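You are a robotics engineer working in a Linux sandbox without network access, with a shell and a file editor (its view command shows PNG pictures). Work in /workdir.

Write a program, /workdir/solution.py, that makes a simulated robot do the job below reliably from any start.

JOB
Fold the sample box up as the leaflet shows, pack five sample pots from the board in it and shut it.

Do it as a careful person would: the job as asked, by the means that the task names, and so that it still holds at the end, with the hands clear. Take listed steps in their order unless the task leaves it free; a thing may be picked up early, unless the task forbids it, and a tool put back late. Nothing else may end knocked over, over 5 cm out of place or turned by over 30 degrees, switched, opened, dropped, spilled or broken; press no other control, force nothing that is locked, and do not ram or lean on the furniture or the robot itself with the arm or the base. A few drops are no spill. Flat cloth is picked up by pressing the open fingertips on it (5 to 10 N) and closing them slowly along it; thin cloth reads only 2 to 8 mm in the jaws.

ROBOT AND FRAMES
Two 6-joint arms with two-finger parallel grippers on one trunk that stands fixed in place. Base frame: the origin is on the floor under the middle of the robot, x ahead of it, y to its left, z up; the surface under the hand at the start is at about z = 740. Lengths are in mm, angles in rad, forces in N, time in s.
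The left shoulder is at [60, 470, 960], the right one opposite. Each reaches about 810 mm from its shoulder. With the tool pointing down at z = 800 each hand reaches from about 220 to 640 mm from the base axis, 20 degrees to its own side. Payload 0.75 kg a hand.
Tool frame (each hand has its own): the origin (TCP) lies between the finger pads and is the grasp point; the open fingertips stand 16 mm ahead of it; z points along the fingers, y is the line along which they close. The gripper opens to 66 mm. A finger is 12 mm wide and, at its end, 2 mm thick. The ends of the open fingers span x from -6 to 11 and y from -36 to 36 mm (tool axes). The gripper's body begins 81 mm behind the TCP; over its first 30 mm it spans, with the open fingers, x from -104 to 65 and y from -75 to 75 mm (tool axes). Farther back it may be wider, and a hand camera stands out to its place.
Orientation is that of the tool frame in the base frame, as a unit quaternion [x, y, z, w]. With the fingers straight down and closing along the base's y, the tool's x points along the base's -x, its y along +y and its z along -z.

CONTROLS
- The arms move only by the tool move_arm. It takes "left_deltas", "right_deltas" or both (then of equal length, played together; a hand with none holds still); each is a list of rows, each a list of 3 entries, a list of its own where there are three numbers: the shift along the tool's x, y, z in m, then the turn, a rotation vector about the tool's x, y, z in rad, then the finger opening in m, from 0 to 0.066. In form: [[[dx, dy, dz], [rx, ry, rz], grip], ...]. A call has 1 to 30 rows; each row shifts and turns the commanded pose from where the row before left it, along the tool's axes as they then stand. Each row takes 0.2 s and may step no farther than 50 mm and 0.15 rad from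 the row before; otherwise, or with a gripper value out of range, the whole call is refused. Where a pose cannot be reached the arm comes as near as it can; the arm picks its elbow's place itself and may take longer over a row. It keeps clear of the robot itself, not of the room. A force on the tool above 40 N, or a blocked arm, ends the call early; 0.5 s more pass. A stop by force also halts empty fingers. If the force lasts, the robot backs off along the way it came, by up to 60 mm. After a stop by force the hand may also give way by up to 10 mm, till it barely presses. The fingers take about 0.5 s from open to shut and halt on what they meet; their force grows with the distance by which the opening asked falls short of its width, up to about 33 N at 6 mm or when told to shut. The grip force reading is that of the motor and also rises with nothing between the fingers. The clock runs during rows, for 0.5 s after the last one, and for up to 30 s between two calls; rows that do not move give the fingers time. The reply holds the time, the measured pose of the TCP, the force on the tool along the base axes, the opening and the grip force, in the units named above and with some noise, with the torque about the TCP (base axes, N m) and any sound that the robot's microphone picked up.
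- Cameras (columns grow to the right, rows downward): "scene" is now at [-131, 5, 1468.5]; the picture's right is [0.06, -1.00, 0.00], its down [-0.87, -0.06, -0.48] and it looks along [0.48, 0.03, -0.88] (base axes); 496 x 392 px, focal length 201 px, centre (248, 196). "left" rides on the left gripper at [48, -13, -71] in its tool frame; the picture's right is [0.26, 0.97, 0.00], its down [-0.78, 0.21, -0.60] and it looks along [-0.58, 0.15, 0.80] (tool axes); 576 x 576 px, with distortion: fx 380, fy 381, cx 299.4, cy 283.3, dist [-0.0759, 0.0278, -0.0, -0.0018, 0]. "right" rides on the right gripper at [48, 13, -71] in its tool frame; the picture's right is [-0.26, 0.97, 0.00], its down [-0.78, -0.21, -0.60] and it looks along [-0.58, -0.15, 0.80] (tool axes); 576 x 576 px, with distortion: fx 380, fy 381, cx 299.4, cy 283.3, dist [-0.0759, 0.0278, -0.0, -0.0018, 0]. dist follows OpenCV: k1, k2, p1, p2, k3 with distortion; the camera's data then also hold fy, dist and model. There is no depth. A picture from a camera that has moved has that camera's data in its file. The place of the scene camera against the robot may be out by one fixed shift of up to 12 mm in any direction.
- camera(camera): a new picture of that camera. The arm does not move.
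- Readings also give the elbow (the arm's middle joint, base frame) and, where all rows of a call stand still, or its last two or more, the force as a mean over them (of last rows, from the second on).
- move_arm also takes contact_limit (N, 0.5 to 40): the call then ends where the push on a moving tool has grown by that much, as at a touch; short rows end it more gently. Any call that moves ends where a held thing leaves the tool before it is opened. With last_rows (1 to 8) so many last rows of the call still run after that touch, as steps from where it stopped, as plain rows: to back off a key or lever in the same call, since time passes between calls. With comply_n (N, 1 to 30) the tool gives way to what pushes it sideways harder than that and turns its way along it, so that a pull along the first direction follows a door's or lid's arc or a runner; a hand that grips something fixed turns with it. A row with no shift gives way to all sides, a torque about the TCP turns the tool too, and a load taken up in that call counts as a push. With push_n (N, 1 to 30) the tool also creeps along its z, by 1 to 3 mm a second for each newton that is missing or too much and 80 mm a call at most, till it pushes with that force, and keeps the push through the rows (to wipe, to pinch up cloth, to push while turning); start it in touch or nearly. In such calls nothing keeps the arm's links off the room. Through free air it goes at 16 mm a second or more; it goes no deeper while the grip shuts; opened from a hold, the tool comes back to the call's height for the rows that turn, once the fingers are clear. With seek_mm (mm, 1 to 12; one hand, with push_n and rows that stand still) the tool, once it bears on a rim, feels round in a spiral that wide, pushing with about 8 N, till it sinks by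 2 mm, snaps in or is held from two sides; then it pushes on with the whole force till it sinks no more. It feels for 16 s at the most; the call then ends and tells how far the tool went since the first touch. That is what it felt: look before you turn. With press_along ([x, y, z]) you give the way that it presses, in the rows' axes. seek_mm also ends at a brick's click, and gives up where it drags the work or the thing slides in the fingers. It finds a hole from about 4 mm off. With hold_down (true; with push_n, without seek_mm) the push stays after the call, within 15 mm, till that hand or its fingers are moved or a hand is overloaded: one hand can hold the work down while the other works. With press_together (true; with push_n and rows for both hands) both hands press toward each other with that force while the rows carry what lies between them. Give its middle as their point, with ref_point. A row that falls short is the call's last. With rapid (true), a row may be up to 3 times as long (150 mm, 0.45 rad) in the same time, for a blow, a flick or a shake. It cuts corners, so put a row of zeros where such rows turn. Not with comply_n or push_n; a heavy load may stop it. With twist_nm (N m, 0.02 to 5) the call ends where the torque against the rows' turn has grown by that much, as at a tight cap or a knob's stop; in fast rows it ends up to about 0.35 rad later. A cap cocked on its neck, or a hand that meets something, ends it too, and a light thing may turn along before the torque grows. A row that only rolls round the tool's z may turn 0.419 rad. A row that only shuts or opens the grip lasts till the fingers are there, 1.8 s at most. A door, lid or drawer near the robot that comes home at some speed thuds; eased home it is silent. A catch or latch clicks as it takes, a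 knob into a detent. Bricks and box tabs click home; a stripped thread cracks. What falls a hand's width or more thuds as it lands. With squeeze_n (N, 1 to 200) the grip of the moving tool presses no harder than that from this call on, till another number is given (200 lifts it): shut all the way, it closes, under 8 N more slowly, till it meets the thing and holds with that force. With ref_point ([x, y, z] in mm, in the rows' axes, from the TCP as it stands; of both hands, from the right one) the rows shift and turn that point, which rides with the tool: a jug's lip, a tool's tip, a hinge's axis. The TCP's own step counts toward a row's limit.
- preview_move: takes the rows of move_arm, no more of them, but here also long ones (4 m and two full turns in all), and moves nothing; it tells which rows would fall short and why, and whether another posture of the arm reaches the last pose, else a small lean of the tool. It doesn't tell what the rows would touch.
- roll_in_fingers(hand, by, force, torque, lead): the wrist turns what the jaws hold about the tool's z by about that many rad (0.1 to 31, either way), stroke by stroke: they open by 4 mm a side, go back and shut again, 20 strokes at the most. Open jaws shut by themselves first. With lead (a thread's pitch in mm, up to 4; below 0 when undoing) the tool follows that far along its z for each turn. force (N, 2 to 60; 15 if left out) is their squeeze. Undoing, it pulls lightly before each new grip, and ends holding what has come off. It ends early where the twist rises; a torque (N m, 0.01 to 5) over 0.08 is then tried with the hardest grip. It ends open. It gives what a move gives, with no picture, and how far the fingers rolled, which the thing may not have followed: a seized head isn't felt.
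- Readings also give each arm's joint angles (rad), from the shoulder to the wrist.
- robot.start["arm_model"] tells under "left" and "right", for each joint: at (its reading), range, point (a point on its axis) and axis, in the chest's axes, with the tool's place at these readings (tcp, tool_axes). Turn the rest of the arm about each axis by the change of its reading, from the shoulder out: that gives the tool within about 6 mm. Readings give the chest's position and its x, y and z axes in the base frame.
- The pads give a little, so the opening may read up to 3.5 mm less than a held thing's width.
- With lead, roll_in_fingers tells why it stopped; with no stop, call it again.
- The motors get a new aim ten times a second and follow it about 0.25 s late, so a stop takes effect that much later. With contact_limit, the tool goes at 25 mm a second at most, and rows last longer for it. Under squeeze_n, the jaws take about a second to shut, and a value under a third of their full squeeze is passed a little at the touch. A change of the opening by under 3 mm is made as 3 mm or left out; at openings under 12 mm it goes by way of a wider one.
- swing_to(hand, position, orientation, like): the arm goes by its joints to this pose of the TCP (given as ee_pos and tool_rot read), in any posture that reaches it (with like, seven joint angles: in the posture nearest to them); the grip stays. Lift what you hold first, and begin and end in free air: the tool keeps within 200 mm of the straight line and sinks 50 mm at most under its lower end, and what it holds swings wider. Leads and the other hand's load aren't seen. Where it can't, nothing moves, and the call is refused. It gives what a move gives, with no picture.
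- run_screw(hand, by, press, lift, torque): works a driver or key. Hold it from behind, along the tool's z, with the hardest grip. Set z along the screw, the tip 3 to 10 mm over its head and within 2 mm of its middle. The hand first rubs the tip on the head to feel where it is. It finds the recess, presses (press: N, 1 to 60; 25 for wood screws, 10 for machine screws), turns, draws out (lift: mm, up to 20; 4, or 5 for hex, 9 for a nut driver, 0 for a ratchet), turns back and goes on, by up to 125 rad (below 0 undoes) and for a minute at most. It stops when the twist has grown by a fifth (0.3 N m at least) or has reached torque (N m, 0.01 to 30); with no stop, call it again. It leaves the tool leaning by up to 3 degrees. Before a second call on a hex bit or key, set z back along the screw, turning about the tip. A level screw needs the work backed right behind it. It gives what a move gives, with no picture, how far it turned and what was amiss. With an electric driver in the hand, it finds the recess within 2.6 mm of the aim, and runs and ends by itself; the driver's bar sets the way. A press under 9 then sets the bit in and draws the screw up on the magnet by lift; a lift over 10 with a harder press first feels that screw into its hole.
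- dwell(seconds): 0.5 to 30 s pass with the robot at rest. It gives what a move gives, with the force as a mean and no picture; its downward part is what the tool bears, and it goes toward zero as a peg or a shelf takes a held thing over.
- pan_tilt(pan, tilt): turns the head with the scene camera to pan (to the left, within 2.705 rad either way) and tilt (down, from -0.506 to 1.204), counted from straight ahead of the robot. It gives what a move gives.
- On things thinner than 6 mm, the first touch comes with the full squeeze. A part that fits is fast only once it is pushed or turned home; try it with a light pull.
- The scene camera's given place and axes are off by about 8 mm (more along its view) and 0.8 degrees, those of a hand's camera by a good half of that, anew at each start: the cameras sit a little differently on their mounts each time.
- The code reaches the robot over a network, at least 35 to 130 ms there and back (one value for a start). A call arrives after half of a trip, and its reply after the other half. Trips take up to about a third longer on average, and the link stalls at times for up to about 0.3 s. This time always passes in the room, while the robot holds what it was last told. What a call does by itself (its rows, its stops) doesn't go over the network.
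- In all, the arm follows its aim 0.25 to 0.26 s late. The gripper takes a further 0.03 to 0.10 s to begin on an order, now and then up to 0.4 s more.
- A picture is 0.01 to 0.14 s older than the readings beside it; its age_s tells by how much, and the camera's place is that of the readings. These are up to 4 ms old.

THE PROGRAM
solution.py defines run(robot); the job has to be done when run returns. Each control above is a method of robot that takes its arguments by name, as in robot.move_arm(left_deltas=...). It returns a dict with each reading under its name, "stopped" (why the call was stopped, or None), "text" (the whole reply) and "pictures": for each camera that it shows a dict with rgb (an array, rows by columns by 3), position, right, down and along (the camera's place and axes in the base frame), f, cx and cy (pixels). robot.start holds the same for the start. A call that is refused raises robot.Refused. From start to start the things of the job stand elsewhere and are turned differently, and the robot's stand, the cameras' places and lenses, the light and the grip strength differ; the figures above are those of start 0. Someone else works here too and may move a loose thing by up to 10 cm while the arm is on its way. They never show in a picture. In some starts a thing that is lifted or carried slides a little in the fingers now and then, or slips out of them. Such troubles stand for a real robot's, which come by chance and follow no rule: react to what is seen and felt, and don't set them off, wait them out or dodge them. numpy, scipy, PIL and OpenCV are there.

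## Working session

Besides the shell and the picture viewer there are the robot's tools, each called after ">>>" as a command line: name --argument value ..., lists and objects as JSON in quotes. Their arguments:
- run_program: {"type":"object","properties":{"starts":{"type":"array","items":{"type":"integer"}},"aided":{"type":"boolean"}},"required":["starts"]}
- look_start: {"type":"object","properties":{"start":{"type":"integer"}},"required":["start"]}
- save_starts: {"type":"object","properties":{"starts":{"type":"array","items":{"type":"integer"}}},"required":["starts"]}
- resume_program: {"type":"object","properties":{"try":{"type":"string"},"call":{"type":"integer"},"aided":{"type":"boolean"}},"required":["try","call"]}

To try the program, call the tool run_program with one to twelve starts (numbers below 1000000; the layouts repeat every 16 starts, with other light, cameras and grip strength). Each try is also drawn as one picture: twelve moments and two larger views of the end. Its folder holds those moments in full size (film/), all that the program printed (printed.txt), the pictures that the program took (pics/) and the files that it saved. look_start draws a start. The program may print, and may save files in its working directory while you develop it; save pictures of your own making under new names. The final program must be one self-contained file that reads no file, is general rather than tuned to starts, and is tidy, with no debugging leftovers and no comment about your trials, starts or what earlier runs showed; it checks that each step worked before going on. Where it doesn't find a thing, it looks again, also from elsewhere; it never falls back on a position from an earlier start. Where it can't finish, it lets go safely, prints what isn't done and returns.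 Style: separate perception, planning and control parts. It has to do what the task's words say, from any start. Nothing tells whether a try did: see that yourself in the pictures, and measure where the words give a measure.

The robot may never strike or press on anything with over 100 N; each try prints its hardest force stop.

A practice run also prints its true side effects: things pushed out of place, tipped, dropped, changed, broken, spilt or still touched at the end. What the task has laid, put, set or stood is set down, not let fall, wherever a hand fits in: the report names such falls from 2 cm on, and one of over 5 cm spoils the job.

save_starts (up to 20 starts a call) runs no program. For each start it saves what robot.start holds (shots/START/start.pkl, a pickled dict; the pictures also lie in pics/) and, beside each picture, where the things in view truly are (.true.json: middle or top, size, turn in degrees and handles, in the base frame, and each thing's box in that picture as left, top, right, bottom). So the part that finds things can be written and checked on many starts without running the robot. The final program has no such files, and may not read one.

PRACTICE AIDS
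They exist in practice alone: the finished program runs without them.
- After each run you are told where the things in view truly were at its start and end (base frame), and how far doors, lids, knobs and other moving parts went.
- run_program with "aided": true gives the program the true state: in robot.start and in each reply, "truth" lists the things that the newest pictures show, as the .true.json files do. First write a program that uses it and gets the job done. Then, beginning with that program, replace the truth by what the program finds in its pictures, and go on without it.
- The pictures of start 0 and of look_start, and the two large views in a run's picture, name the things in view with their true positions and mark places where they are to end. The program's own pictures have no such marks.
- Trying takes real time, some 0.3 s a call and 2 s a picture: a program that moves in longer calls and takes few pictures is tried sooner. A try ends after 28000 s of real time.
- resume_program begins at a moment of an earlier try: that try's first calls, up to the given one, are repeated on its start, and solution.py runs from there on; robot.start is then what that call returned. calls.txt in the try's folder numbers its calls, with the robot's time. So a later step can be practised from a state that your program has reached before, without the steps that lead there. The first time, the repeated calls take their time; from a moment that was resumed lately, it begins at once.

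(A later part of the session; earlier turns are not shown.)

```bash
cd /workdir && sed -n 300,550p src/e_job.py
```

```text
        rig.move(hand, strokes['squeeze'])
        self.expect(hand, *DOUBLE_WALL, 'the inner wall has not come down')
        self.world = self.world.bent({'wall top': 80.0})
        for shears in range(1, 7):
            rig.move(hand, strokes['shear'])
            self.note('sheared', rig.gap(hand))
            rig.move(hand, strokes['regrip'])
            if shears > 2 and rig.clicks > clicks:
                break
        rig.move(hand, strokes['leave'])
        if rig.clicks == clicks:
            raise Trouble('the tabs have not clicked')

    def fold_back(self, plan, step):
        rig, hand = self.rig, plan.hand
        strokes = self.begin(plan)
        rig.move(hand, strokes['descend'] + strokes['hold'], squeeze_n=12)
        self.expect(hand, *ONE_CARD, 'the wing is not between the fingers')
        rig.move(hand, strokes['rise'])
        rig.wait(SETTING_TIME)
        self.expect(hand, *ONE_CARD, 'the wing has left the fingers')
        rig.move(hand, strokes['sink'] + strokes['leave'])
        self.let_go(plan)

    def fold_lid(self, plan, step):
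        rig, back, front = self.rig, plan.hand, plan.partner.hand
        tucking = self.begin(plan.partner)
        self.reach(back, self.placed(plan)['descend'])
        self.confirm(back)
        sweeping = self.placed(plan)
        rig.move(front, tucking['descend'])
        rig.move(back, sweeping['descend'] + sweeping['sweep'])
        self.note('swept')
        for name in ('take', 'push', 'tuck', 'slip', 'press'):
            rig.move(front, tucking[name])
            self.note(name, rig.force(front) @ self.world.box.frame.rot)
        rig.wait(SETTING_TIME)
        rig.move(front, tucking['leave'])
        rig.move(back, sweeping['leave'])
        rig.wait(SETTING_TIME)

    def slide(self, plan, places):
        """Takes hold of the box and moves it through these places."""
        rig, hand = self.rig, plan.hand
        strokes = self.begin(plan)
        home = self.world.box.frame.inverse()
        rig.move(hand, strokes['descend'])
        if plan.way.touching:
            rig.move(hand, strokes['hold'], squeeze_n=25)
            self.expect(hand, *ONE_CARD, 'the wall is not between the fingers')
            held = strokes['hold'][-1].shifted(2 * Z)
        else:
            rig.press(hand, strokes['hold'], 12)
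            held = strokes['hold']
        path = [held.placed(on_table(place) @ home) for place in places[1:]]
        path = sum(path[1:], path[0])
        if not plan.way.touching:
            path = path.pushing(6 * unit(np.diff(path.tip, axis=0, prepend=held.tip)) - 12 * Z)
        self.world = self.world.at(places[len(places) // 2])
        rig.move(hand, path)
        self.world = self.world.at(places[-1])
        rig.move(hand, self.placed(plan)['leave'])

    def spot_pot(self, hand, foot):
        """Where the pot truly stands that is expected at this foot, or None."""
        seen = find_pots(self.rig.picture(hand), foot[:2], (24, 24), foot[2] - TABLE_Z)
        return seen[0] if seen else None

    def pick(self, plan):
        rig, hand = self.rig, plan.hand
        self.park(OTHER[hand])
        self.reach(hand, plan.pick.shifted(plan.start + HOVER * Z))
        foot = self.spot_pot(hand, plan.start)
        if foot is None:
            raise Astray('a pot is not where it was')
        self.note('pot', foot - plan.start)
        self.world = self.world.without(plan.start)
        pick = plan.pick.shifted(foot)
        rig.move(hand, pick.shifted(HOVER * Z).onward(-HOVER * Z, 20))
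        rig.move(hand, replace(pick, grip=np.zeros(1))[[0] * 5], squeeze_n=15)
        self.expect(hand, *POT_HELD, 'the pot is not between the fingers')
        return foot

    def set_down(self, hand, pose):
        """Lowers the held pot from above, till the hand has this pose, and lets go of it."""
        held = replace(pose, grip=np.zeros(1))
        self.rig.move(hand, held.shifted(HOVER * Z).onward((8 - HOVER) * Z, 18) + held.shifted(8 * Z).onward(-10 * Z, 3.5), carrying=True)
        self.rig.move(hand, pose[[0] * 3] + pose.onward(HOVER * Z, 20))

    def carry(self, plan):
        """A pot that cannot be taken to its goal is put back."""
        rig, hand, box = self.rig, plan.hand, self.world.box
        home, goal = plan.pick.shifted(self.pick(plan)), plan.goal
        try:
            rig.move(hand, replace(home, grip=np.zeros(1)).onward(HOVER * Z, 16), carrying=True)
            self.reach(hand, replace(plan.place, grip=np.zeros(1)).shifted(goal + HOVER * Z), laden=True)
            if self.world.in_box(goal):
                self.confirm(hand, [pot_solid(goal + HOVER * Z, 4)])
                goal = self.world.box.frame.out(box.frame.into(goal))
            self.expect(hand, *POT_HELD, 'the pot has slipped')
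        except Trouble:
            rig.wait(1)
            if rig.gap(hand) > POT_HELD[0]:
                self.reach(hand, replace(home, grip=np.zeros(1)).shifted(HOVER * Z), laden=True)
                self.set_down(hand, home)
            raise
        self.set_down(hand, plan.place.shifted(goal))
        foot = self.spot_pot(hand, goal)
        if foot is None:
            raise Trouble('the pot does not stand where it was put')
        self.note('stands', foot - goal)
        if self.world.in_box(foot):
            self.world.packed.append(self.world.box.frame.into(foot)[:2])
        else:
            self.world.pots.append(foot)


# ======================================================================================================================
# The job: order, checks and second tries
# ======================================================================================================================

MOST_TROUBLES = 25


class Job(Hands):
    def __init__(self, robot):
        super().__init__(robot)
        self.done, self.spent, self.troubles = set(), [], 0

    def work(self):
        self.survey()
        self.fold(FOLDING, CLOSING)
        self.pack()
        self.fold(CLOSING)

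    def left_undone(self):
        steps = [step.name for step in sum(FOLDING, [])] + ['pots'] + [step.name for step in sum(CLOSING, [])]
        return [name for name in steps if name not in self.done]

    def agenda(self, groups):
        return [group for group in ([step for step in group if step.name not in self.done] for group in groups) if group]

    def fold(self, groups, later=()):
        """Works through groups of steps; those of one group may come in any order."""
        while self.agenda(groups):
            plan = step = None
            try:
                plan, step = self.next_step(self.agenda([*groups, *later]))
                self.mark_before(plan, step)
                getattr(self, 'fold_' + step.kind)(plan, step)
                before = self.world.box
                self.world = self.world.bent(step.result)
                _, seen = self.look()
                if not step.holds(seen) or apart(seen, before) > 2 * MOVED:
                    raise Trouble(f'the {step.name} may not have stayed')
            except Trouble as trouble:
                touched = plan is not None and not isinstance(trouble, Astray)
                if touched:
                    self.spent.append(plan.way)
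                self.recover(trouble, step.panels if touched else ())
                if not touched or not step.holds(self.world.box):
                    continue
            self.done.add(step.name)
            self.mark(step.name)

    def pack(self):
        """Packs the pots, where the lid is to be shut if the box can be taken there, and counts them."""
        false_pots, placed = [], False
        while 'pots' not in self.done:
            plan = None
            try:
                self.take_stock(false_pots)
                if len(self.world.packed) >= POT_COUNT:
                    self.done.add('pots')
                elif not placed:
                    placed = True
                    self.move_box(CLOSING)
                self.mark('before pots')
                while len(self.world.packed) < POT_COUNT:
                    plan = plan_packing(self.world)
                    if plan is None:
                        placed = False
                        raise Trouble('no pot is in sight and in reach')
                    self.carry(plan)
            except Trouble as trouble:
                if plan and str(trouble).startswith('a pot is not'):
                    false_pots = false_pots[-1:] + [plan.start]
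                self.recover(trouble)
        self.mark('pots')

    def recover(self, trouble, in_doubt=()):
        """Takes the hands away and finds the box anew; gives up when there has been too much trouble."""
        while True:
            self.note('TROUBLE', str(trouble))
            self.troubles += 1
            if self.troubles > MOST_TROUBLES:
                raise trouble
            try:
                for hand in HANDS:
                    self.withdraw(hand)
                before = self.world.box
                self.look(in_doubt)
                self.false_alarm = isinstance(trouble, Astray) and apart(before, self.world.box) < MOVED / 2
                self.note('found', *[self.world.box.angles[name] for name in in_doubt])
                return
            except Trouble as more:
                trouble = more

    def next_step(self, agenda):
        """A plan for one of the steps that are due, after moving the box if that makes room for it."""
        for least in (GOOD_ROOM, -np.inf):
            plans = [(choose([way for way in step.ways if way not in self.spent] or step.ways, self.world, AMPLE - 5)
                      or choose(step.ways, self.world), step) for step in agenda[0]]
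            plans = [(plan, step) for plan, step in plans if plan and plan.merit >= least]
            if plans:
                return max(plans, key=lambda entry: entry[0].merit)
            self.move_box(agenda)
        raise Trouble(f'the {agenda[0][0].name} cannot be reached')

    def move_box(self, agenda):
        path = plan_station(self.world, agenda)
        self.note('station', *([] if path is None else [path[-1]]))
        while path is not None and len(path) > 1:
            plan, part = plan_slide(self.world, path)
            if not plan:
                return
            self.slide(plan, part)
            self.look()
            if apart(self.world.box, self.world.box.at(part[-1])) > 3 * MOVED:
                raise Trouble('the box has not followed the hand')
            path = path[len(part) - 1:]

    def stand_clear(self):
        for move, hand in itertools.product((self.withdraw, self.park), HANDS) if self.world else ():
            with contextlib.suppress(Trouble):
                move(hand)


def run(robot):
    job = Job(robot)
    try:
        job.work()
    except Trouble as trouble:
        print(f'Giving up: {trouble}. Not done: {", ".join(job.left_undone())}.')
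    finally:
        job.stand_clear()
```

>>> run_program --starts '[0,4,6,8,9,12]' --aided true

```text
start 0: the program ran to its end; ended at 607 s after 246 calls; force stops 0; side effects: none; picture: runs/099_start0/film.png
truly, at the start (base frame, mm): sample box middle [409.0, 206.0, 741.0], turned -19.0 degrees; sample pot middle [424.0, -297.0, 761.0], turned -157.0 degrees; sample box inside top [409.0, 208.0, 743.0], turned -19.0 degrees; sample pot middle [445.0, -215.0, 761.0], turned 169.0 degrees; sample pot middle [357.0, -236.0, 761.0], turned -174.0 degrees; sample pot middle [467.0, -133.0, 761.0], turned 135.0 degrees; sample pot middle [378.0, -154.0, 761.0], turned 152.0 degrees; board middle [406.0, -205.0, 744.0], turned 165.0 degrees; sample box inner wall middle [360.0, 60.0, 741.0], turned to -0.0 degrees (shut 90.0, open 0.0); sample box left front ear middle [258.0, 151.0, 741.0], turned to -0.0 degrees (shut 90.0, open 0.0); sample box wall top middle [369.0, 86.0, 741.0], turned to -0.0 degrees (shut 90.0, open 0.0); sample box front wall middle [377.0, 112.0, 741.0], turned to -0.0 degrees (shut 90.0, open 0.0); sample box left side middle [289.0, 246.0, 741.0], turned to 0.0 degrees (shut 90.0, open 0.0); sample box right front ear middle [497.0, 71.0, 741.0], turned to -0.0 degrees (shut 90.0, open 0.0); sample box right side middle [529.0, 166.0, 741.0], turned to 0.0 degrees (shut 90.0, open 0.0); sample box left back ear middle [321.0, 339.0, 741.0], turned to 0.0 degrees (shut 90.0, open 0.0)
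truly, at the end (base frame, mm): sample box middle [379.0, 263.0, 742.0], turned -16.0 degrees; sample pot middle [424.0, -297.0, 761.0], turned -157.0 degrees; sample box inside top [380.0, 264.0, 743.0], turned -16.0 degrees; sample pot middle [445.0, -215.0, 761.0], turned 169.0 degrees; sample pot middle [357.0, -236.0, 761.0], turned -174.0 degrees; sample pot middle [467.0, -133.0, 761.0], turned 135.0 degrees; sample pot middle [378.0, -154.0, 761.0], turned 152.0 degrees; sample box right lid wing middle [543.0, 420.0, 742.0], turned to 0.1 degrees (shut 90.0, open 0.0); sample box lid middle [431.0, 448.0, 742.0], turned to -0.0 degrees (shut 90.0, open 0.0); sample box right back ear middle [526.0, 324.0, 750.0], turned to 0.1 degrees (shut 90.0, open 0.0); sample box back wall middle [406.0, 358.0, 742.0], turned to -0.0 degrees (shut 90.0, open 0.0); sample box lid flap middle [455.0, 534.0, 741.0], turned to 0.0 degrees (shut 90.0, open 0.0); box leaflet middle [708.0, 427.0, 873.0], turned -76.0 degrees; sample box right side middle [500.0, 229.0, 750.0], turned to 19.2 degrees (shut 90.0, open 0.0); sample box left lid wing middle [320.0, 482.0, 742.0], turned to 0.0 degrees (shut 90.0, open 0.0); sample box left back ear middle [284.0, 391.0, 742.0], turned to 0.0 degrees (shut 90.0, open 0.0)
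truly, parts that move: sample box inner wall turns from 90 (shut) to 0 (open) degrees: -0 at the start, -0 to -0 on the way, 0 at the end; sample box left front ear turns from 90 (shut) to 0 (open) degrees: -0 at the start, -0 to -0 on the way, 0 at the end; sample box wall top turns from 90 (shut) to 0 (open) degrees: -0 at the start, -0 to -0 on the way, -0 at the end; sample box front wall turns from 90 (shut) to 0 (open) degrees: -0 at the start, -0 to 0.1 on the way, 0 at the end; sample box left side turns from 90 (shut) to 0 (open) degrees: 0 at the start, 0 to 0 on the way, 0 at the end; sample box right front ear turns from 90 (shut) to 0 (open) degrees: -0 at the start, -0 to -0 on the way, -0 at the end; sample box right side turns from 90 (shut) to 0 (open) degrees: 0 at the start, 0 to 41 on the way, 19.2 at the end; sample box left back ear turns from 90 (shut) to 0 (open) degrees: 0 at the start, 0 to 0 on the way, 0 at the end
Traceback (most recent call last): | File "solution.py", line 2414, in fold | File "solution.py", line 2483, in next_step | File "solution.py", line 2496, in move_box | <run_path>.Trouble: the box has not followed the hand
0 done 7 troubles ['left side'] 553s

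start 4: the program ran to its end; ended at 536 s after 230 calls; force stops 0; side effects: none; picture: runs/099_start4/film.png
truly, at the start (base frame, mm): sample box middle [350.0, 170.0, 741.0], turned -4.0 degrees; sample pot middle [398.0, -191.0, 761.0], turned 113.0 degrees; sample box inside top [350.0, 171.0, 743.0], turned -4.0 degrees; sample pot middle [347.0, -258.0, 761.0], turned 147.0 degrees; sample pot middle [295.0, -326.0, 761.0], turned -179.0 degrees; sample pot middle [257.0, -244.0, 761.0], turned 164.0 degrees; sample pot middle [309.0, -176.0, 761.0], turned 130.0 degrees; sample box inner wall middle [339.0, 16.0, 741.0], turned to -0.0 degrees (shut 90.0, open 0.0); sample box wall top middle [341.0, 43.0, 741.0], turned to -0.0 degrees (shut 90.0, open 0.0); sample box front wall middle [343.0, 71.0, 741.0], turned to -0.0 degrees (shut 90.0, open 0.0); sample box right front ear middle [468.0, 61.0, 741.0], turned to -0.0 degrees (shut 90.0, open 0.0); sample box left front ear middle [217.0, 80.0, 741.0], turned to -0.0 degrees (shut 90.0, open 0.0); sample box right side middle [476.0, 160.0, 741.0], turned to 0.0 degrees (shut 90.0, open 0.0); board middle [315.0, -234.0, 744.0], turned 143.0 degrees; sample box left side middle [224.0, 179.0, 741.0], turned to 0.0 degrees (shut 90.0, open 0.0); sample box back wall middle [358.0, 268.0, 741.0], turned to -0.0 degrees (shut 90.0, open 0.0)
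truly, at the end (base frame, mm): sample box middle [376.0, 158.0, 742.0], turned 6.0 degrees; sample pot middle [398.0, -191.0, 761.0], turned 113.0 degrees; sample box inside top [375.0, 160.0, 743.0], turned 6.0 degrees; sample pot middle [347.0, -258.0, 761.0], turned 147.0 degrees; sample pot middle [295.0, -326.0, 761.0], turned -179.0 degrees; sample pot middle [257.0, -244.0, 761.0], turned 164.0 degrees; sample pot middle [309.0, -176.0, 761.0], turned 130.0 degrees; sample box front wall middle [387.0, 60.0, 742.0], turned to 0.0 degrees (shut 90.0, open 0.0); sample box back wall middle [364.0, 256.0, 742.0], turned to -0.0 degrees (shut 90.0, open 0.0); sample box right side middle [498.0, 172.0, 752.0], turned to 26.2 degrees (shut 90.0, open 0.0); sample box wall top middle [390.0, 32.0, 742.0], turned to -0.0 degrees (shut 90.0, open 0.0); sample box left side middle [250.0, 144.0, 742.0], turned to 0.1 degrees (shut 90.0, open 0.0); sample box right front ear middle [510.0, 73.0, 752.0], turned to 0.1 degrees (shut 90.0, open 0.0); sample box inner wall middle [393.0, 5.0, 742.0], turned to -0.0 degrees (shut 90.0, open 0.0); sample box left front ear middle [262.0, 45.0, 742.0], turned to 0.1 degrees (shut 90.0, open 0.0); sample box right back ear middle [487.0, 270.0, 752.0], turned to 0.1 degrees (shut 90.0, open 0.0)
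truly, parts that move: sample box inner wall turns from 90 (shut) to 0 (open) degrees: -0 at the start, -0 to -0 on the way, -0 at the end; sample box wall top turns from 90 (shut) to 0 (open) degrees: -0 at the start, -0 to -0 on the way, -0 at the end; sample box front wall turns from 90 (shut) to 0 (open) degrees: -0 at the start, -0 to 0.2 on the way, 0 at the end; sample box right front ear turns from 90 (shut) to 0 (open) degrees: -0 at the start, -0 to 0.1 on the way, 0.1 at the end; sample box left front ear turns from 90 (shut) to 0 (open) degrees: -0 at the start, -0 to 0.1 on the way, 0.1 at the end; sample box right side turns from 90 (shut) to 0 (open) degrees: 0 at the start, 0 to 54.1 on the way, 26.2 at the end; sample box left side turns from 90 (shut) to 0 (open) degrees: 0 at the start, 0 to 0.1 on the way, 0.1 at the end; sample box back wall turns from 90 (shut) to 0 (open) degrees: -0 at the start, -0 to -0 on the way, -0 at the end
Traceback (most recent call last): | File "solution.py", line 2414, in fold | File "solution.py", line 2483, in next_step | File "solution.py", line 2496, in move_box | <run_path>.Trouble: the box has not followed the hand
0 done 7 troubles ['left side'] 497s

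start 6: the program ran to its end; ended at 639 s after 268 calls; force stops 0; side effects: sample box is still touched; sample box right side is still touched; picture: runs/099_start6/film.png
truly, at the start (base frame, mm): sample box middle [370.0, 232.0, 741.0], turned -65.0 degrees; sample pot middle [491.0, -49.0, 761.0], turned -165.0 degrees; sample box inside top [371.0, 233.0, 743.0], turned -65.0 degrees; sample pot middle [404.0, -22.0, 761.0], turned 178.0 degrees; sample pot middle [506.0, -132.0, 761.0], turned -131.0 degrees; sample pot middle [420.0, -105.0, 761.0], turned -148.0 degrees; sample pot middle [475.0, 35.0, 761.0], turned 161.0 degrees; sample box right front ear middle [333.0, 76.0, 741.0], turned to -0.0 degrees (shut 90.0, open 0.0); sample box front wall middle [280.0, 190.0, 741.0], turned to -0.0 degrees (shut 90.0, open 0.0); sample box wall top middle [255.0, 178.0, 741.0], turned to -0.0 degrees (shut 90.0, open 0.0); sample box inner wall middle [230.0, 167.0, 741.0], turned to -0.0 degrees (shut 90.0, open 0.0); sample box right side middle [424.0, 118.0, 741.0], turned to 0.0 degrees (shut 90.0, open 0.0); sample box left front ear middle [225.0, 304.0, 741.0], turned to -0.0 degrees (shut 90.0, open 0.0); sample box right back ear middle [512.0, 161.0, 741.0], turned to 0.0 degrees (shut 90.0, open 0.0); sample box back wall middle [459.0, 275.0, 741.0], turned to -0.0 degrees (shut 90.0, open 0.0); sample box left side middle [316.0, 346.0, 741.0], turned to 0.0 degrees (shut 90.0, open 0.0)
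truly, at the end (base frame, mm): sample box middle [405.0, 388.0, 741.0], turned -86.0 degrees; sample pot middle [491.0, -49.0, 761.0], turned -165.0 degrees; sample box inside top [406.0, 388.0, 743.0], turned -86.0 degrees; sample pot middle [404.0, -22.0, 761.0], turned 178.0 degrees; sample pot middle [506.0, -132.0, 761.0], turned -131.0 degrees; sample pot middle [420.0, -105.0, 761.0], turned -148.0 degrees; sample pot middle [475.0, 35.0, 761.0], turned 161.0 degrees; sample box right side middle [413.0, 262.0, 742.0], turned to 1.0 degrees (shut 90.0, open 0.0); sample box right back ear middle [511.0, 268.0, 742.0], turned to 0.4 degrees (shut 90.0, open 0.0); sample box right front ear middle [313.0, 256.0, 742.0], turned to 0.0 degrees (shut 90.0, open 0.0); sample box back wall middle [503.0, 394.0, 742.0], turned to 0.0 degrees (shut 90.0, open 0.0); sample box front wall middle [306.0, 381.0, 742.0], turned to 0.1 degrees (shut 90.0, open 0.0); sample box wall top middle [278.0, 380.0, 742.0], turned to -0.0 degrees (shut 90.0, open 0.0); sample box right lid wing middle [607.0, 284.0, 742.0], turned to 0.1 degrees (shut 90.0, open 0.0); sample box inner wall middle [251.0, 378.0, 742.0], turned to -0.0 degrees (shut 90.0, open 0.0); sample box lid middle [597.0, 399.0, 742.0], turned to -0.0 degrees (shut 90.0, open 0.0)
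truly, parts that move: sample box right front ear turns from 90 (shut) to 0 (open) degrees: -0 at the start, -0 to 0.1 on the way, 0 at the end; sample box front wall turns from 90 (shut) to 0 (open) degrees: -0 at the start, -0 to 0.1 on the way, 0.1 at the end; sample box wall top turns from 90 (shut) to 0 (open) degrees: -0 at the start, -0 to -0 on the way, -0 at the end; sample box inner wall turns from 90 (shut) to 0 (open) degrees: -0 at the start, -0 to -0 on the way, -0 at the end; sample box right side turns from 90 (shut) to 0 (open) degrees: 0 at the start, 0 to 1.1 on the way, 1 at the end; sample box left front ear turns from 90 (shut) to 0 (open) degrees: -0 at the start, -21.1 to -0 on the way, -5.8 at the end; sample box right back ear turns from 90 (shut) to 0 (open) degrees: 0 at the start, 0 to 0.5 on the way, 0.4 at the end; sample box back wall turns from 90 (shut) to 0 (open) degrees: -0 at the start, -0 to 0.3 on the way, 0 at the end
Traceback (most recent call last): | File "solution.py", line 2416, in fold | File "solution.py", line 2202, in fold_flap | File "solution.py", line 2197, in prise | <run_path>.Trouble: the edge keeps slipping off the finger
1 done 7 troubles ['right side'] 595s

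start 8: the program ran to its end; ended at 1583 s after 620 calls; force stops 3, the hardest at 40 N; side effects: none; picture: runs/099_start8/film.png
truly, at the start (base frame, mm): sample box middle [294.0, 197.0, 741.0], turned -63.0 degrees; sample pot middle [339.0, -145.0, 761.0], turned -89.0 degrees; sample box inside top [296.0, 197.0, 743.0], turned -63.0 degrees; sample pot middle [490.0, -148.0, 761.0], turned -38.0 degrees; sample pot middle [417.0, -192.0, 761.0], turned -72.0 degrees; sample pot middle [412.0, -101.0, 761.0], turned -55.0 degrees; sample pot middle [485.0, -57.0, 761.0], turned -21.0 degrees; sample box back wall middle [383.0, 241.0, 741.0], turned to -0.0 degrees (shut 90.0, open 0.0); sample box right back ear middle [439.0, 128.0, 741.0], turned to 0.0 degrees (shut 90.0, open 0.0); sample box right side middle [351.0, 84.0, 741.0], turned to 0.0 degrees (shut 90.0, open 0.0); board middle [433.0, -136.0, 744.0], turned -59.0 degrees; sample box lid middle [466.0, 283.0, 741.0], turned to -0.0 degrees (shut 90.0, open 0.0); sample box right lid wing middle [521.0, 181.0, 741.0], turned to 0.0 degrees (shut 90.0, open 0.0); sample box front wall middle [206.0, 153.0, 741.0], turned to -0.0 degrees (shut 90.0, open 0.0); sample box right front ear middle [261.0, 39.0, 741.0], turned to -0.0 degrees (shut 90.0, open 0.0); sample box left back ear middle [326.0, 353.0, 741.0], turned to 0.0 degrees (shut 90.0, open 0.0)
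truly, at the end (base frame, mm): sample box middle [322.0, 166.0, 741.0], turned -15.0 degrees; sample pot middle [381.0, 180.0, 755.0], turned 5.0 degrees; sample box inside top [322.0, 168.0, 743.0], turned -15.0 degrees; sample pot middle [324.0, 170.0, 755.0], turned 98.0 degrees; sample pot middle [338.0, -145.0, 761.0], turned -89.0 degrees; sample pot middle [417.0, -192.0, 761.0], turned -72.0 degrees; board middle [433.0, -136.0, 744.0], turned -59.0 degrees; sample box wall top middle [304.0, 98.0, 791.0], turned to 80.8 degrees (shut 90.0, open 0.0); sample box front wall middle [303.0, 94.0, 766.0], turned to 89.5 degrees (shut 90.0, open 0.0); sample box inner wall middle [305.0, 101.0, 768.0], turned to 98.2 degrees (shut 90.0, open 0.0); sample box right side middle [420.0, 140.0, 766.0], turned to 90.2 degrees (shut 90.0, open 0.0); sample box left side middle [223.0, 193.0, 766.0], turned to 89.1 degrees (shut 90.0, open 0.0); sample box right back ear middle [412.0, 217.0, 766.0], turned to 86.9 degrees (shut 90.0, open 0.0); sample box back wall middle [346.0, 256.0, 758.0], turned to 41.2 degrees (shut 90.0, open 0.0); sample box left back ear middle [269.0, 256.0, 766.0], turned to 85.2 degrees (shut 90.0, open 0.0); sample box right lid wing middle [455.0, 289.0, 835.0], turned to 90.7 degrees (shut 90.0, open 0.0)
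truly, parts that move: sample box back wall turns from 90 (shut) to 0 (open) degrees: -0 at the start, -0.3 to 41.2 on the way, 41.2 at the end; sample box right back ear turns from 90 (shut) to 0 (open) degrees: 0 at the start, -27.2 to 145.8 on the way, 86.9 at the end; sample box right side turns from 90 (shut) to 0 (open) degrees: 0 at the start, 0 to 147.6 on the way, 90.2 at the end; sample box lid turns from 90 (shut) to 0 (open) degrees: -0 at the start, -0.1 to 7.4 on the way, -0.1 at the end; sample box right lid wing turns from 90 (shut) to 0 (open) degrees: 0 at the start, 0 to 172 on the way, 90.7 at the end; sample box front wall turns from 90 (shut) to 0 (open) degrees: -0 at the start, -0.1 to 91 on the way, 89.5 at the end; sample box right front ear turns from 90 (shut) to 0 (open) degrees: -0 at the start, -26.9 to 137.9 on the way, 89.6 at the end; sample box left back ear turns from 90 (shut) to 0 (open) degrees: 0 at the start, -27.8 to 139.3 on the way, 85.2 at the end
Traceback (most recent call last): | File "solution.py", line 2607, in carry | File "solution.py", line 2364, in carry | File "solution.py", line 2139, in confirm | <run_path>.Astray: the box is not where it was
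13 done 7 troubles ['pots'] 1534s

start 9: the program ran to its end; ended at 1276 s after 512 calls; force stops 1, the hardest at 44 N; side effects: sample box left dust is still touched; picture: runs/099_start9/film.png
truly, at the start (base frame, mm): sample box middle [344.0, 172.0, 741.0], turned -68.0 degrees; sample pot middle [455.0, -207.0, 761.0], turned -122.0 degrees; sample box inside top [346.0, 172.0, 743.0], turned -68.0 degrees; sample pot middle [426.0, -127.0, 761.0], turned -156.0 degrees; sample pot middle [397.0, -47.0, 761.0], turned 170.0 degrees; sample pot middle [336.0, -115.0, 761.0], turned -173.0 degrees; sample pot middle [365.0, -194.0, 761.0], turned -139.0 degrees; sample box right side middle [391.0, 55.0, 741.0], turned to 0.0 degrees (shut 90.0, open 0.0); sample box front wall middle [253.0, 135.0, 741.0], turned to -0.0 degrees (shut 90.0, open 0.0); sample box right front ear middle [298.0, 18.0, 741.0], turned to -0.0 degrees (shut 90.0, open 0.0); sample box wall top middle [227.0, 125.0, 741.0], turned to -0.0 degrees (shut 90.0, open 0.0); sample box inner wall middle [201.0, 115.0, 741.0], turned to -0.0 degrees (shut 90.0, open 0.0); sample box back wall middle [436.0, 208.0, 741.0], turned to -0.0 degrees (shut 90.0, open 0.0); sample box right back ear middle [482.0, 91.0, 741.0], turned to 0.0 degrees (shut 90.0, open 0.0); sample box left side middle [298.0, 289.0, 741.0], turned to 0.0 degrees (shut 90.0, open 0.0); sample box left front ear middle [205.0, 252.0, 741.0], turned to -0.0 degrees (shut 90.0, open 0.0)
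truly, at the end (base frame, mm): sample box middle [527.0, 292.0, 742.0], turned 54.0 degrees; sample pot middle [455.0, -207.0, 761.0], turned -122.0 degrees; sample box inside top [526.0, 293.0, 743.0], turned 54.0 degrees; sample pot middle [426.0, -127.0, 761.0], turned -156.0 degrees; sample pot middle [397.0, -47.0, 761.0], turned 170.0 degrees; sample pot middle [336.0, -115.0, 761.0], turned -173.0 degrees; sample pot middle [365.0, -194.0, 761.0], turned -139.0 degrees; sample box left lid wing middle [301.0, 313.0, 743.0], turned to 5.9 degrees (shut 90.0, open 0.0); sample box left back ear middle [424.0, 275.0, 766.0], turned to 83.3 degrees (shut 90.0, open 0.0); sample box lid middle [372.0, 404.0, 741.0], turned to 0.1 degrees (shut 90.0, open 0.0); sample box back wall middle [447.0, 350.0, 742.0], turned to -0.1 degrees (shut 90.0, open 0.0); sample box lid flap middle [299.0, 457.0, 742.0], turned to 0.1 degrees (shut 90.0, open 0.0); sample box left side middle [468.0, 209.0, 766.0], turned to 89.7 degrees (shut 90.0, open 0.0); sample box right lid wing middle [424.0, 482.0, 760.0], turned to 101.9 degrees (shut 90.0, open 0.0); sample box right back ear middle [512.0, 395.0, 766.0], turned to 85.4 degrees (shut 90.0, open 0.0); sample box inner wall middle [582.0, 252.0, 767.0], turned to 97.7 degrees (shut 90.0, open 0.0)
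truly, parts that move: sample box right side turns from 90 (shut) to 0 (open) degrees: 0 at the start, 0 to 146.2 on the way, 89.7 at the end; sample box front wall turns from 90 (shut) to 0 (open) degrees: -0 at the start, -0.1 to 90.7 on the way, 89.5 at the end; sample box right front ear turns from 90 (shut) to 0 (open) degrees: -0 at the start, -22.7 to 142.5 on the way, 89.6 at the end; sample box wall top turns from 90 (shut) to 0 (open) degrees: -0 at the start, -1.8 to 97.6 on the way, 81.4 at the end; sample box inner wall turns from 90 (shut) to 0 (open) degrees: -0 at the start, -0 to 109.2 on the way, 97.7 at the end; sample box back wall turns from 90 (shut) to 0 (open) degrees: -0 at the start, -0.6 to 0.4 on the way, -0.1 at the end; sample box right back ear turns from 90 (shut) to 0 (open) degrees: 0 at the start, -23.1 to 146 on the way, 85.4 at the end; sample box left side turns from 90 (shut) to 0 (open) degrees: 0 at the start, 0 to 147.2 on the way, 89.7 at the end
Traceback (most recent call last): | File "solution.py", line 2196, in prise | File "solution.py", line 2180, in pump | File "solution.py", line 1937, in move | <run_path>.Trouble: the left hand was stopped: stopped in row 6 (left hand): the force on the tool passed its limit at 44 N (the readings are from after the stop); the commanded pose is now the measured one
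10 done 7 troubles ['left lid wing'] 1236s

start 12: the program ran to its end; ended at 1597 s after 620 calls; force stops 0; side effects: none; picture: runs/099_start12/film.png
truly, at the start (base frame, mm): sample box middle [336.0, 204.0, 741.0], turned -102.0 degrees; sample pot middle [415.0, -126.0, 761.0], turned 168.0 degrees; sample box inside top [337.0, 203.0, 743.0], turned -102.0 degrees; sample pot middle [552.0, -64.0, 761.0], turned 117.0 degrees; sample pot middle [462.0, -55.0, 761.0], turned 134.0 degrees; sample pot middle [458.0, -205.0, 761.0], turned -175.0 degrees; sample pot middle [505.0, -134.0, 761.0], turned 151.0 degrees; sample box right side middle [310.0, 80.0, 741.0], turned to 0.0 degrees (shut 90.0, open 0.0); sample box right back ear middle [407.0, 61.0, 741.0], turned to 0.0 degrees (shut 90.0, open 0.0); sample box back wall middle [432.0, 184.0, 741.0], turned to -0.0 degrees (shut 90.0, open 0.0); sample box right front ear middle [213.0, 100.0, 741.0], turned to -0.0 degrees (shut 90.0, open 0.0); sample box front wall middle [239.0, 223.0, 741.0], turned to -0.0 degrees (shut 90.0, open 0.0); sample box wall top middle [211.0, 229.0, 741.0], turned to -0.0 degrees (shut 90.0, open 0.0); sample box inner wall middle [185.0, 234.0, 741.0], turned to -0.0 degrees (shut 90.0, open 0.0); board middle [472.0, -112.0, 744.0], turned 147.0 degrees; sample box right lid wing middle [504.0, 51.0, 741.0], turned to 0.0 degrees (shut 90.0, open 0.0)
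truly, at the end (base frame, mm): sample box middle [346.0, 145.0, 741.0], turned -29.0 degrees; sample pot middle [311.0, 200.0, 755.0], turned -119.0 degrees; sample box inside top [347.0, 146.0, 743.0], turned -29.0 degrees; sample pot middle [400.0, 144.0, 755.0], turned -56.0 degrees; sample pot middle [347.0, 143.0, 755.0], turned -152.0 degrees; sample pot middle [285.0, 148.0, 755.0], turned -133.0 degrees; sample pot middle [372.0, 98.0, 755.0], turned -115.0 degrees; sample box left lid wing middle [303.0, 267.0, 851.0], turned to 89.0 degrees (shut 90.0, open 0.0); sample box lid flap middle [387.0, 218.0, 923.0], turned to 70.6 degrees (shut 90.0, open 0.0); sample box lid middle [397.0, 236.0, 848.0], turned to 41.3 degrees (shut 90.0, open 0.0)
truly, parts that move: sample box right side turns from 90 (shut) to 0 (open) degrees: 0 at the start, 0 to 144.7 on the way, 89.7 at the end; sample box right back ear turns from 90 (shut) to 0 (open) degrees: 0 at the start, -19.4 to 150.2 on the way, 88.8 at the end; sample box back wall turns from 90 (shut) to 0 (open) degrees: -0 at the start, -0.8 to 90.5 on the way, 68.1 at the end; sample box right front ear turns from 90 (shut) to 0 (open) degrees: -0 at the start, -19.1 to 140.9 on the way, 89.6 at the end; sample box front wall turns from 90 (shut) to 0 (open) degrees: -0 at the start, -0.1 to 91.1 on the way, 89.5 at the end; sample box wall top turns from 90 (shut) to 0 (open) degrees: -0 at the start, -3 to 97.2 on the way, 82 at the end; sample box inner wall turns from 90 (shut) to 0 (open) degrees: -0 at the start, -0.1 to 109.5 on the way, 97.1 at the end; sample box right lid wing turns from 90 (shut) to 0 (open) degrees: 0 at the start, 0 to 171.1 on the way, 101.3 at the end
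15 done 2 troubles [] 1546s
```

```bash
cd /workdir && for s in 0 4 6; do echo "=== $s"; cut -c1-170 runs/099_start$s/out.txt | head -90; done
```

```text
=== 0
   views 5 | 409,206,-19 
   views 9 | 409,206,-19 
   survey 0.8 0.4 | 409,206,-19 
== survey call 36 t 93 409,206,-19 
   station [320.1 283.9 -18.1] | 409,206,-19 
   fit 39 l 0 0.86 [ 0.8 -0.   0.7] 
   fit 47 l 54 0.96 [ 0.4 -1.2  0.1] 
  plan right side left 7 8.0
== before right side call 47 t 120 335,269,-21 
   fit 50 l 0 0.88 [ 0.9 -0.2 -0.4] 
   seat 0.7 | 335,269,-21 
   rock -9.5 -10.0 | 331,272,-22 
   rock -10.2 -11.0 | 330,273,-22 
   TROUBLE the edge keeps slipping off the finger | 327,276,-23 
   fit 66 l 54 0.95 [-0.5 -0.6  0.8] 
   fit 69 l 54 0.97 [ 0.2 -0.7  0.7] 
   fit 72 l 54 0.95 [ 0.5 -0.6  0.7] 
   found 0.0 | 327,276,-23 
   station [315.5 275.4 -22.3] | 327,276,-23 
   fit 76 l 0 0.84 [ 0.4 -0.6  0.7] 
   fit 84 l 54 0.96 [-0.2 -0.6  0.6] 
  plan right side left 7 4.0
== before right side' call 84 t 208 317,275,-23 
   fit 87 l 0 0.87 [-0.1 -0.8  0.6] 
   seat 0.1 | 317,275,-23 
   rock -8.9 -11.7 | 311,277,-23 RS:4
   rock -10.5 -10.0 | 311,278,-23 
   TROUBLE the edge keeps slipping off the finger | 307,280,-23 
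   fit 103 l 54 0.94 [ 0.1 -0.8  1. ] 
   fit 106 l 54 0.95 [ 0.3 -1.   0.8] 
   fit 109 l 54 0.94 [ 1.3 -0.7  0.6] 
   found 0.0 | 307,280,-23 
  plan right side left 11 6.75
== before right side'' call 109 t 267 307,280,-23 
   fit 113 l 0 0.87 [-0.  -2.4  0.8] 
   seat 0.4 | 307,280,-23 
   rock -8.9 -10.3 | 301,282,-22 
   rock -10.5 -11.7 | 302,282,-22 
   TROUBLE the edge keeps slipping off the finger | 298,284,-23 
   fit 129 l 54 0.94 [ 0.  -0.8  0.9] 
   fit 132 l 54 0.96 [-0.3 -1.   0.8] 
   fit 135 l 54 0.93 [ 1.1 -0.9  0.6] 
   found 3.0 | 298,284,-23 
  plan right side left 12 8.0
== before right side''' call 135 t 334 298,284,-23 
   fit 139 l 0 0.83 [ 0.1 -1.3  0.8] 
   seat 0.4 | 298,284,-23 
   rock -9.9 -11.7 | 293,286,-23 
   rock -10.5 -9.7 | 292,285,-23 
   TROUBLE the edge keeps slipping off the finger | 289,287,-23 
   fit 155 l 54 0.94 [-0.2 -0.5  0.3] 
   fit 158 l 54 0.96 [-0.2 -0.2  0.1] 
   fit 161 l 54 0.93 [ 1.  -0.5 -0.1] 
   found 3.0 | 289,287,-23 
  plan right side left 9 10.75
== before right side'''' call 161 t 399 289,287,-23 
   fit 165 l 0 0.84 [ 0.2 -1.  -0. ] 
   seat -0.1 | 289,287,-23 
   rock -8.9 -9.7 | 284,288,-23 RS:40
   rock -9.9 -10.3 | 284,288,-22 
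   TROUBLE the edge keeps slipping off the finger | 282,289,-23 RS:19
   fit 181 l 54 0.93 [-0.1 -0.2  1. ] RS:-16
   fit 184 l 54 0.96 [0.7 0.1 0.7] RS:-16
   fit 187 l 54 0.92 [ 1.  -0.7  0.6] RS:-16
   found 24.0 | 282,289,-23 
   station [403.  318.3  82.6] | 282,289,-23 
   fit 191 l 0 0.67 [-0.4 -0.1  0.4] 
   fit 199 l 54 0.20 [-12.8  33.2  91.4] 
   fit 202 s 130.0 0.51 [-27.6 -19.9  88.9] 
   fit 205 l 54 0.21 [-27.4 -22.   90. ] 
   fit 208 l 54 0.23 [-28.5 -17.9  88. ] 
   fit 211 s 260.0 0.84 [ 0.3 -1.8  0.1] 
   fit 214 l 54 0.97 [ 0.2 -0.6  0. ] 
   TROUBLE the box has not followed the hand | 365,295,-18 
   fit 217 l 54 0.97 [ 0.1 -1.   0. ] 
   found | 365,295,-18 
   station [410.1 279.   87. ] | 365,295,-18 
   fit 221 l 0 0.82 [ 0.2 -1.  -0. ] 
   fit 230 l 54 0.19 [-27.8 -15.2  87.4] 
   fit 233 s 130.0 0.52 [-25.2 -20.6  90.1] 
   fit 236 l 54 0.26 [-24.5 -22.5  91.1] 
   fit 239 l 54 0.17 [-33.9 -19.2  89.1] 
   fit 242 s 260.0 0.84 [ 1.2 -0.9  0.8] 
   fit 246 l 54 0.96 [3.3 1.1 0.6] 
   TROUBLE the box has not followed the hand | 379,263,-16 
Traceback (most recent call last):
  File "solution.py", line 2414, in fold
    plan, step = self.next_step(self.agenda([*groups, *later]))
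                 ~~~~~~~~~~~~~~^^^^^^^^^^^^^^^^^^^^^^^^^^^^^^^^
  File "solution.py", line 2483, in next_step
=== 4
   views 5 | 350,170,-4 
   views 9 | 350,170,-4 
   survey 0.8 0.4 | 350,170,-4 
== survey call 38 t 103 350,170,-4 
   station [285.9 183.3  -4.2] | 350,170,-4 
   fit 41 l 0 0.85 [ 8.5  2.1 -0.4] 
   fit 49 l 54 0.97 [ 7.1  3.5 -0.3] 
  plan right side left 11 2.75
== before right side call 49 t 127 296,177,-3 
   fit 52 l 0 0.91 [8.3 2.4 0. ] 
   seat 0.3 | 296,177,-3 
   rock -9.2 -10.1 | 292,179,-3 
   rock -8.9 -10.5 | 292,179,-3 
   TROUBLE the edge keeps slipping off the finger | 291,179,-3 
   fit 68 l 54 0.94 [ 7.1  3.9 -0.3] 
   fit 72 l 54 0.96 [ 6.9  1.8 -0.1] 
   fit 75 l 54 0.95 [7.1 2.3 0. ] 
   found 0.0 | 291,179,-3 
  plan right side left 15 0.0
== before right side' call 75 t 184 291,179,-3 
   fit 79 l 0 0.88 [8.2 1.7 0.2] 
   seat 0.5 | 291,179,-3 
   rock -1.8 -11.2 | 289,179,-3 
   rock -7.6 -10.5 | 288,180,-3 
   TROUBLE the edge keeps slipping off the finger | 287,180,-3 
   fit 95 l 54 0.93 [ 7.7  4.1 -0.3] 
   fit 99 l 54 0.96 [ 7.5  1.8 -0.2] 
   fit 102 l 54 0.95 [ 7.6  2.2 -0.1] 
   found 0.0 | 287,180,-3 
   station [288.6 182.2  -3.1] | 287,180,-3 
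   fit 106 l 0 0.77 [ 7.7  2.2 -0.5] 
   fit 114 l 54 0.95 [ 7.6  3.4 -0.4] 
  plan right side left 9 2.75
== before right side'' call 114 t 277 282,180,-3 
   fit 117 l 0 0.89 [8.5 1.5 0. ] 
   seat 0.1 | 282,180,-3 
   rock -9.4 -9.7 | 279,181,-3 
   rock -9.7 -11.0 | 278,182,-3 
   TROUBLE the edge keeps slipping off the finger | 276,182,-3 
   fit 133 l 54 0.93 [ 6.9  4.1 -0.5] 
   fit 137 l 54 0.95 [ 5.2  3.6 -0.5] 
   fit 140 l 54 0.90 [ 7.9  1.8 -0.3] 
   found 0.0 | 277,182,-3 
  plan right side left 11 6.75
== before right side''' call 140 t 336 277,182,-3 
   fit 143 l 0 0.88 [ 7.8  2.4 -0. ] 
   seat 0.9 | 277,182,-3 
   rock -8.7 -10.1 | 276,181,-3 
   rock -8.2 -12.1 | 275,182,-3 RS:4
   TROUBLE the edge keeps slipping off the finger | 273,183,-3 
   fit 159 l 54 0.93 [7.7 4.4 0.1] 
   fit 163 l 54 0.95 [6.1 3.2 0. ] 
   fit 166 l 54 0.90 [8.7 1.4 0.2] 
   found 3.0 | 273,183,-3 
   station [281.7 184.4  -2.8] | 273,183,-3 
  plan right side left 7 4.0
== before right side'''' call 166 t 394 273,183,-3 
   fit 169 l 0 0.87 [8.4 1.1 0.5] 
   seat 0.3 | 273,183,-3 
   rock -9.0 -9.4 | 271,182,-2 RS:43
   rock -9.7 -9.7 | 271,182,-2 RS:54
   TROUBLE the edge keeps slipping off the finger | 270,183,-2 RS:26
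   fit 185 l 54 0.93 [ 7.6  4.  -0.4] RS:-23
   fit 189 l 54 0.95 [ 7.5  2.2 -0.3] RS:-23
   fit 192 l 54 0.95 [ 7.1  2.5 -0.4] RS:-23
   found 24.0 | 270,183,-2 
   station [427.1 185.5  72.6] | 270,183,-2 
   fit 195 l 0 0.82 [ 6.8  3.4 -0.6] 
   fit 203 l 54 0.22 [ -8.6 -24.3  86.8] 
   fit 206 s 130.0 0.81 [7.5 1.4 0.5] 
   fit 209 l 54 0.96 [6.8 0.7 0.3] 
   TROUBLE the box has not followed the hand | 391,153,6 
   fit 212 l 54 0.97 [6.7 0.5 0.3] 
   found | 391,153,6 
   station [397.7 168.5  41.3] | 391,153,6 
   fit 216 l 0 0.77 [8.7 0.7 0.3] 
   fit 224 l 54 0.16 [39.7 17.  10.5] 
   fit 227 s 130.0 0.79 [7.8 2.2 0.7] 
   fit 230 l 54 0.96 [6.9 1.3 0.5] 
   TROUBLE the box has not followed the hand | 376,158,6 
Traceback (most recent call last):
  File "solution.py", line 2414, in fold
    plan, step = self.next_step(self.agenda([*groups, *later]))
                 ~~~~~~~~~~~~~~^^^^^^^^^^^^^^^^^^^^^^^^^^^^^^^^
  File "solution.py", line 2483, in next_step
    self.move_box(agenda)
    ~~~~~~~~~~~~~^^^^^^^^
  File "solution.py", line 2496, in move_box
    raise Trouble('the box has not followed the hand')
<run_path>.Trouble: the box has not followed the hand
=== 6
   views 5 | 370,232,-65 
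   views 9 | 370,232,-65 
   survey 0.8 0.3 | 370,232,-65 
== survey call 37 t 98 370,232,-65 
   station [400.8 336.2 -65.2] | 370,232,-65 
   fit 41 l 0 0.88 [ 0.5 -4.  -0.5] 
   fit 50 l 54 0.95 [ 1.  -5.8 -0.2] 
  plan left side left 17 0.0
== before left side call 50 t 131 393,324,-67 
   fit 53 l 0 0.91 [ 1.4 -4.7  0.4] 
   seat -0.1 | 393,324,-67 
   rock -2.2 -10.9 | 393,324,-66 LS:3
   rock -8.5 -8.4 | 392,325,-67 LS:42
   rock -5.1 -5.2 | 392,323,-67 LS:62
   the flap is no 1.8 | 394,322,-67 LS:58
   the flap has l 1.8 | 396,324,-66 LS:127
   peak | 395,324,-66 LS:146 LFE:-21 LBE:-21
   fit 83 l 54 0.88 [ 1.5 -4.9 -0.5] 
== left side call 83 t 218 396,320,-66 LS:86 LFE:-6 LBE:-6
   station [412.5 315.1 -76.5] | 396,320,-66 
   fit 86 l 0 0.81 [ 2.2 -5.8  0.4] 
   the wall is no 1.8 | 398,320,-65 LS:80
   fit 93 l 54 0.90 [ 1.3 -4.5 -1.1] 
  plan right side left 17 2.75
== before right side call 93 t 238 414,319,-75 LS:86
   fit 96 l 0 0.93 [ 3.2 -3.2 -1.3] 
   seat -0.0 | 414,319,-75 
   rock -9.2 -11.2 | 413,324,-76 
   rock -9.5 -10.1 | 412,327,-77 
   TROUBLE the edge keeps slipping off the finger | 410,329,-77 
   fit 112 l 54 0.88 [ 2.3 -5.1 -0.8] 
   fit 116 l 54 0.88 [ 3.2 -2.8 -0.5] 
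   fit 119 l 54 0.84 [ 2.5 -4.5 -0.6] 
   found 0.0 | 410,329,-77 
  plan right side left 20 0.0
== before right side' call 119 t 298 410,329,-77 
   fit 122 l 0 0.94 [ 4.3 -3.3 -1. ] 
   seat 0.1 | 410,329,-77 
   rock -7.1 -9.8 | 410,334,-78 
   rock -9.5 -11.2 | 409,336,-78 
   TROUBLE the edge keeps slipping off the finger | 408,338,-78 
   fit 138 l 54 0.88 [ 2.  -4.9 -0.8] 
   fit 142 l 54 0.87 [ 3.4 -4.2 -0.7] 
   fit 145 l 54 0.87 [ 2.9 -2.7 -0.6] 
   found 0.0 | 408,338,-78 
  plan right side left 17 2.75
== before right side'' call 145 t 358 408,338,-78 
   fit 149 l 0 0.92 [ 2.7 -3.2 -1.1] 
   seat 0.1 | 408,338,-78 
   rock -7.8 -10.9 | 407,343,-79 
   rock -9.5 -9.5 | 406,346,-79 
   TROUBLE the edge keeps slipping off the finger | 405,348,-79 
   fit 165 l 54 0.86 [ 2.3 -4.7 -0.9] 
   fit 169 l 54 0.88 [ 3.5 -3.8 -0.6] 
   fit 172 l 54 0.88 [ 3.2 -2.  -0.6] 
   found 0.0 | 405,348,-79 
  plan right side left 16 4.0
== before right side''' call 172 t 420 405,348,-79 
   fit 176 l 0 0.93 [ 3.8 -3.3 -1.1] 
   seat 0.2 | 405,348,-79 
   rock -9.2 -11.2 | 405,354,-80 
   rock -10.6 -10.5 | 405,356,-81 
   TROUBLE the edge keeps slipping off the finger | 404,359,-81 
   fit 192 l 54 0.85 [ 1.9 -4.6 -1.1] 
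   fit 196 l 54 0.86 [ 2.7 -4.  -0.8] 
   fit 199 l 54 0.86 [ 2.7 -2.5 -0.8] 
   found 0.0 | 404,359,-81 
  plan right side left 13 6.75
== before right side'''' call 199 t 481 404,359,-81 
   fit 203 l 0 0.90 [ 3.4 -3.6 -1.2] 
   seat 0.6 | 404,359,-81 
   rock -7.4 -11.6 | 404,363,-83 
   rock -10.2 -10.1 | 404,366,-83 
   TROUBLE the edge keeps slipping off the finger | 404,368,-83 
   fit 219 l 54 0.87 [ 1.7 -5.3 -0.9] 
   fit 223 l 54 0.86 [ 3.1 -2.1 -0.8] 
   fit 226 l 54 0.81 [ 2.7 -5.3 -0.7] 
   found 0.0 | 404,368,-83 
  plan right side left 13 6.75
== before right side''''' call 226 t 542 404,368,-83 
   fit 229 l 0 0.94 [ 3.4 -3.4 -1.2] 
   seat 0.7 | 404,368,-83 
   rock -7.8 -10.1 | 404,371,-84 
   rock -10.2 -10.5 | 404,376,-84 
   TROUBLE the edge keeps slipping off the finger | 404,378,-85 
   fit 245 l 54 0.86 [ 2.3 -5.2 -0.4] 
   fit 249 l 54 0.84 [ 3.9 -2.3 -0.2] 
   fit 252 l 54 0.83 [ 3.2 -4.6 -0.3] 
   found 0.0 | 403,378,-85 
  plan right side left 12 8.0
```

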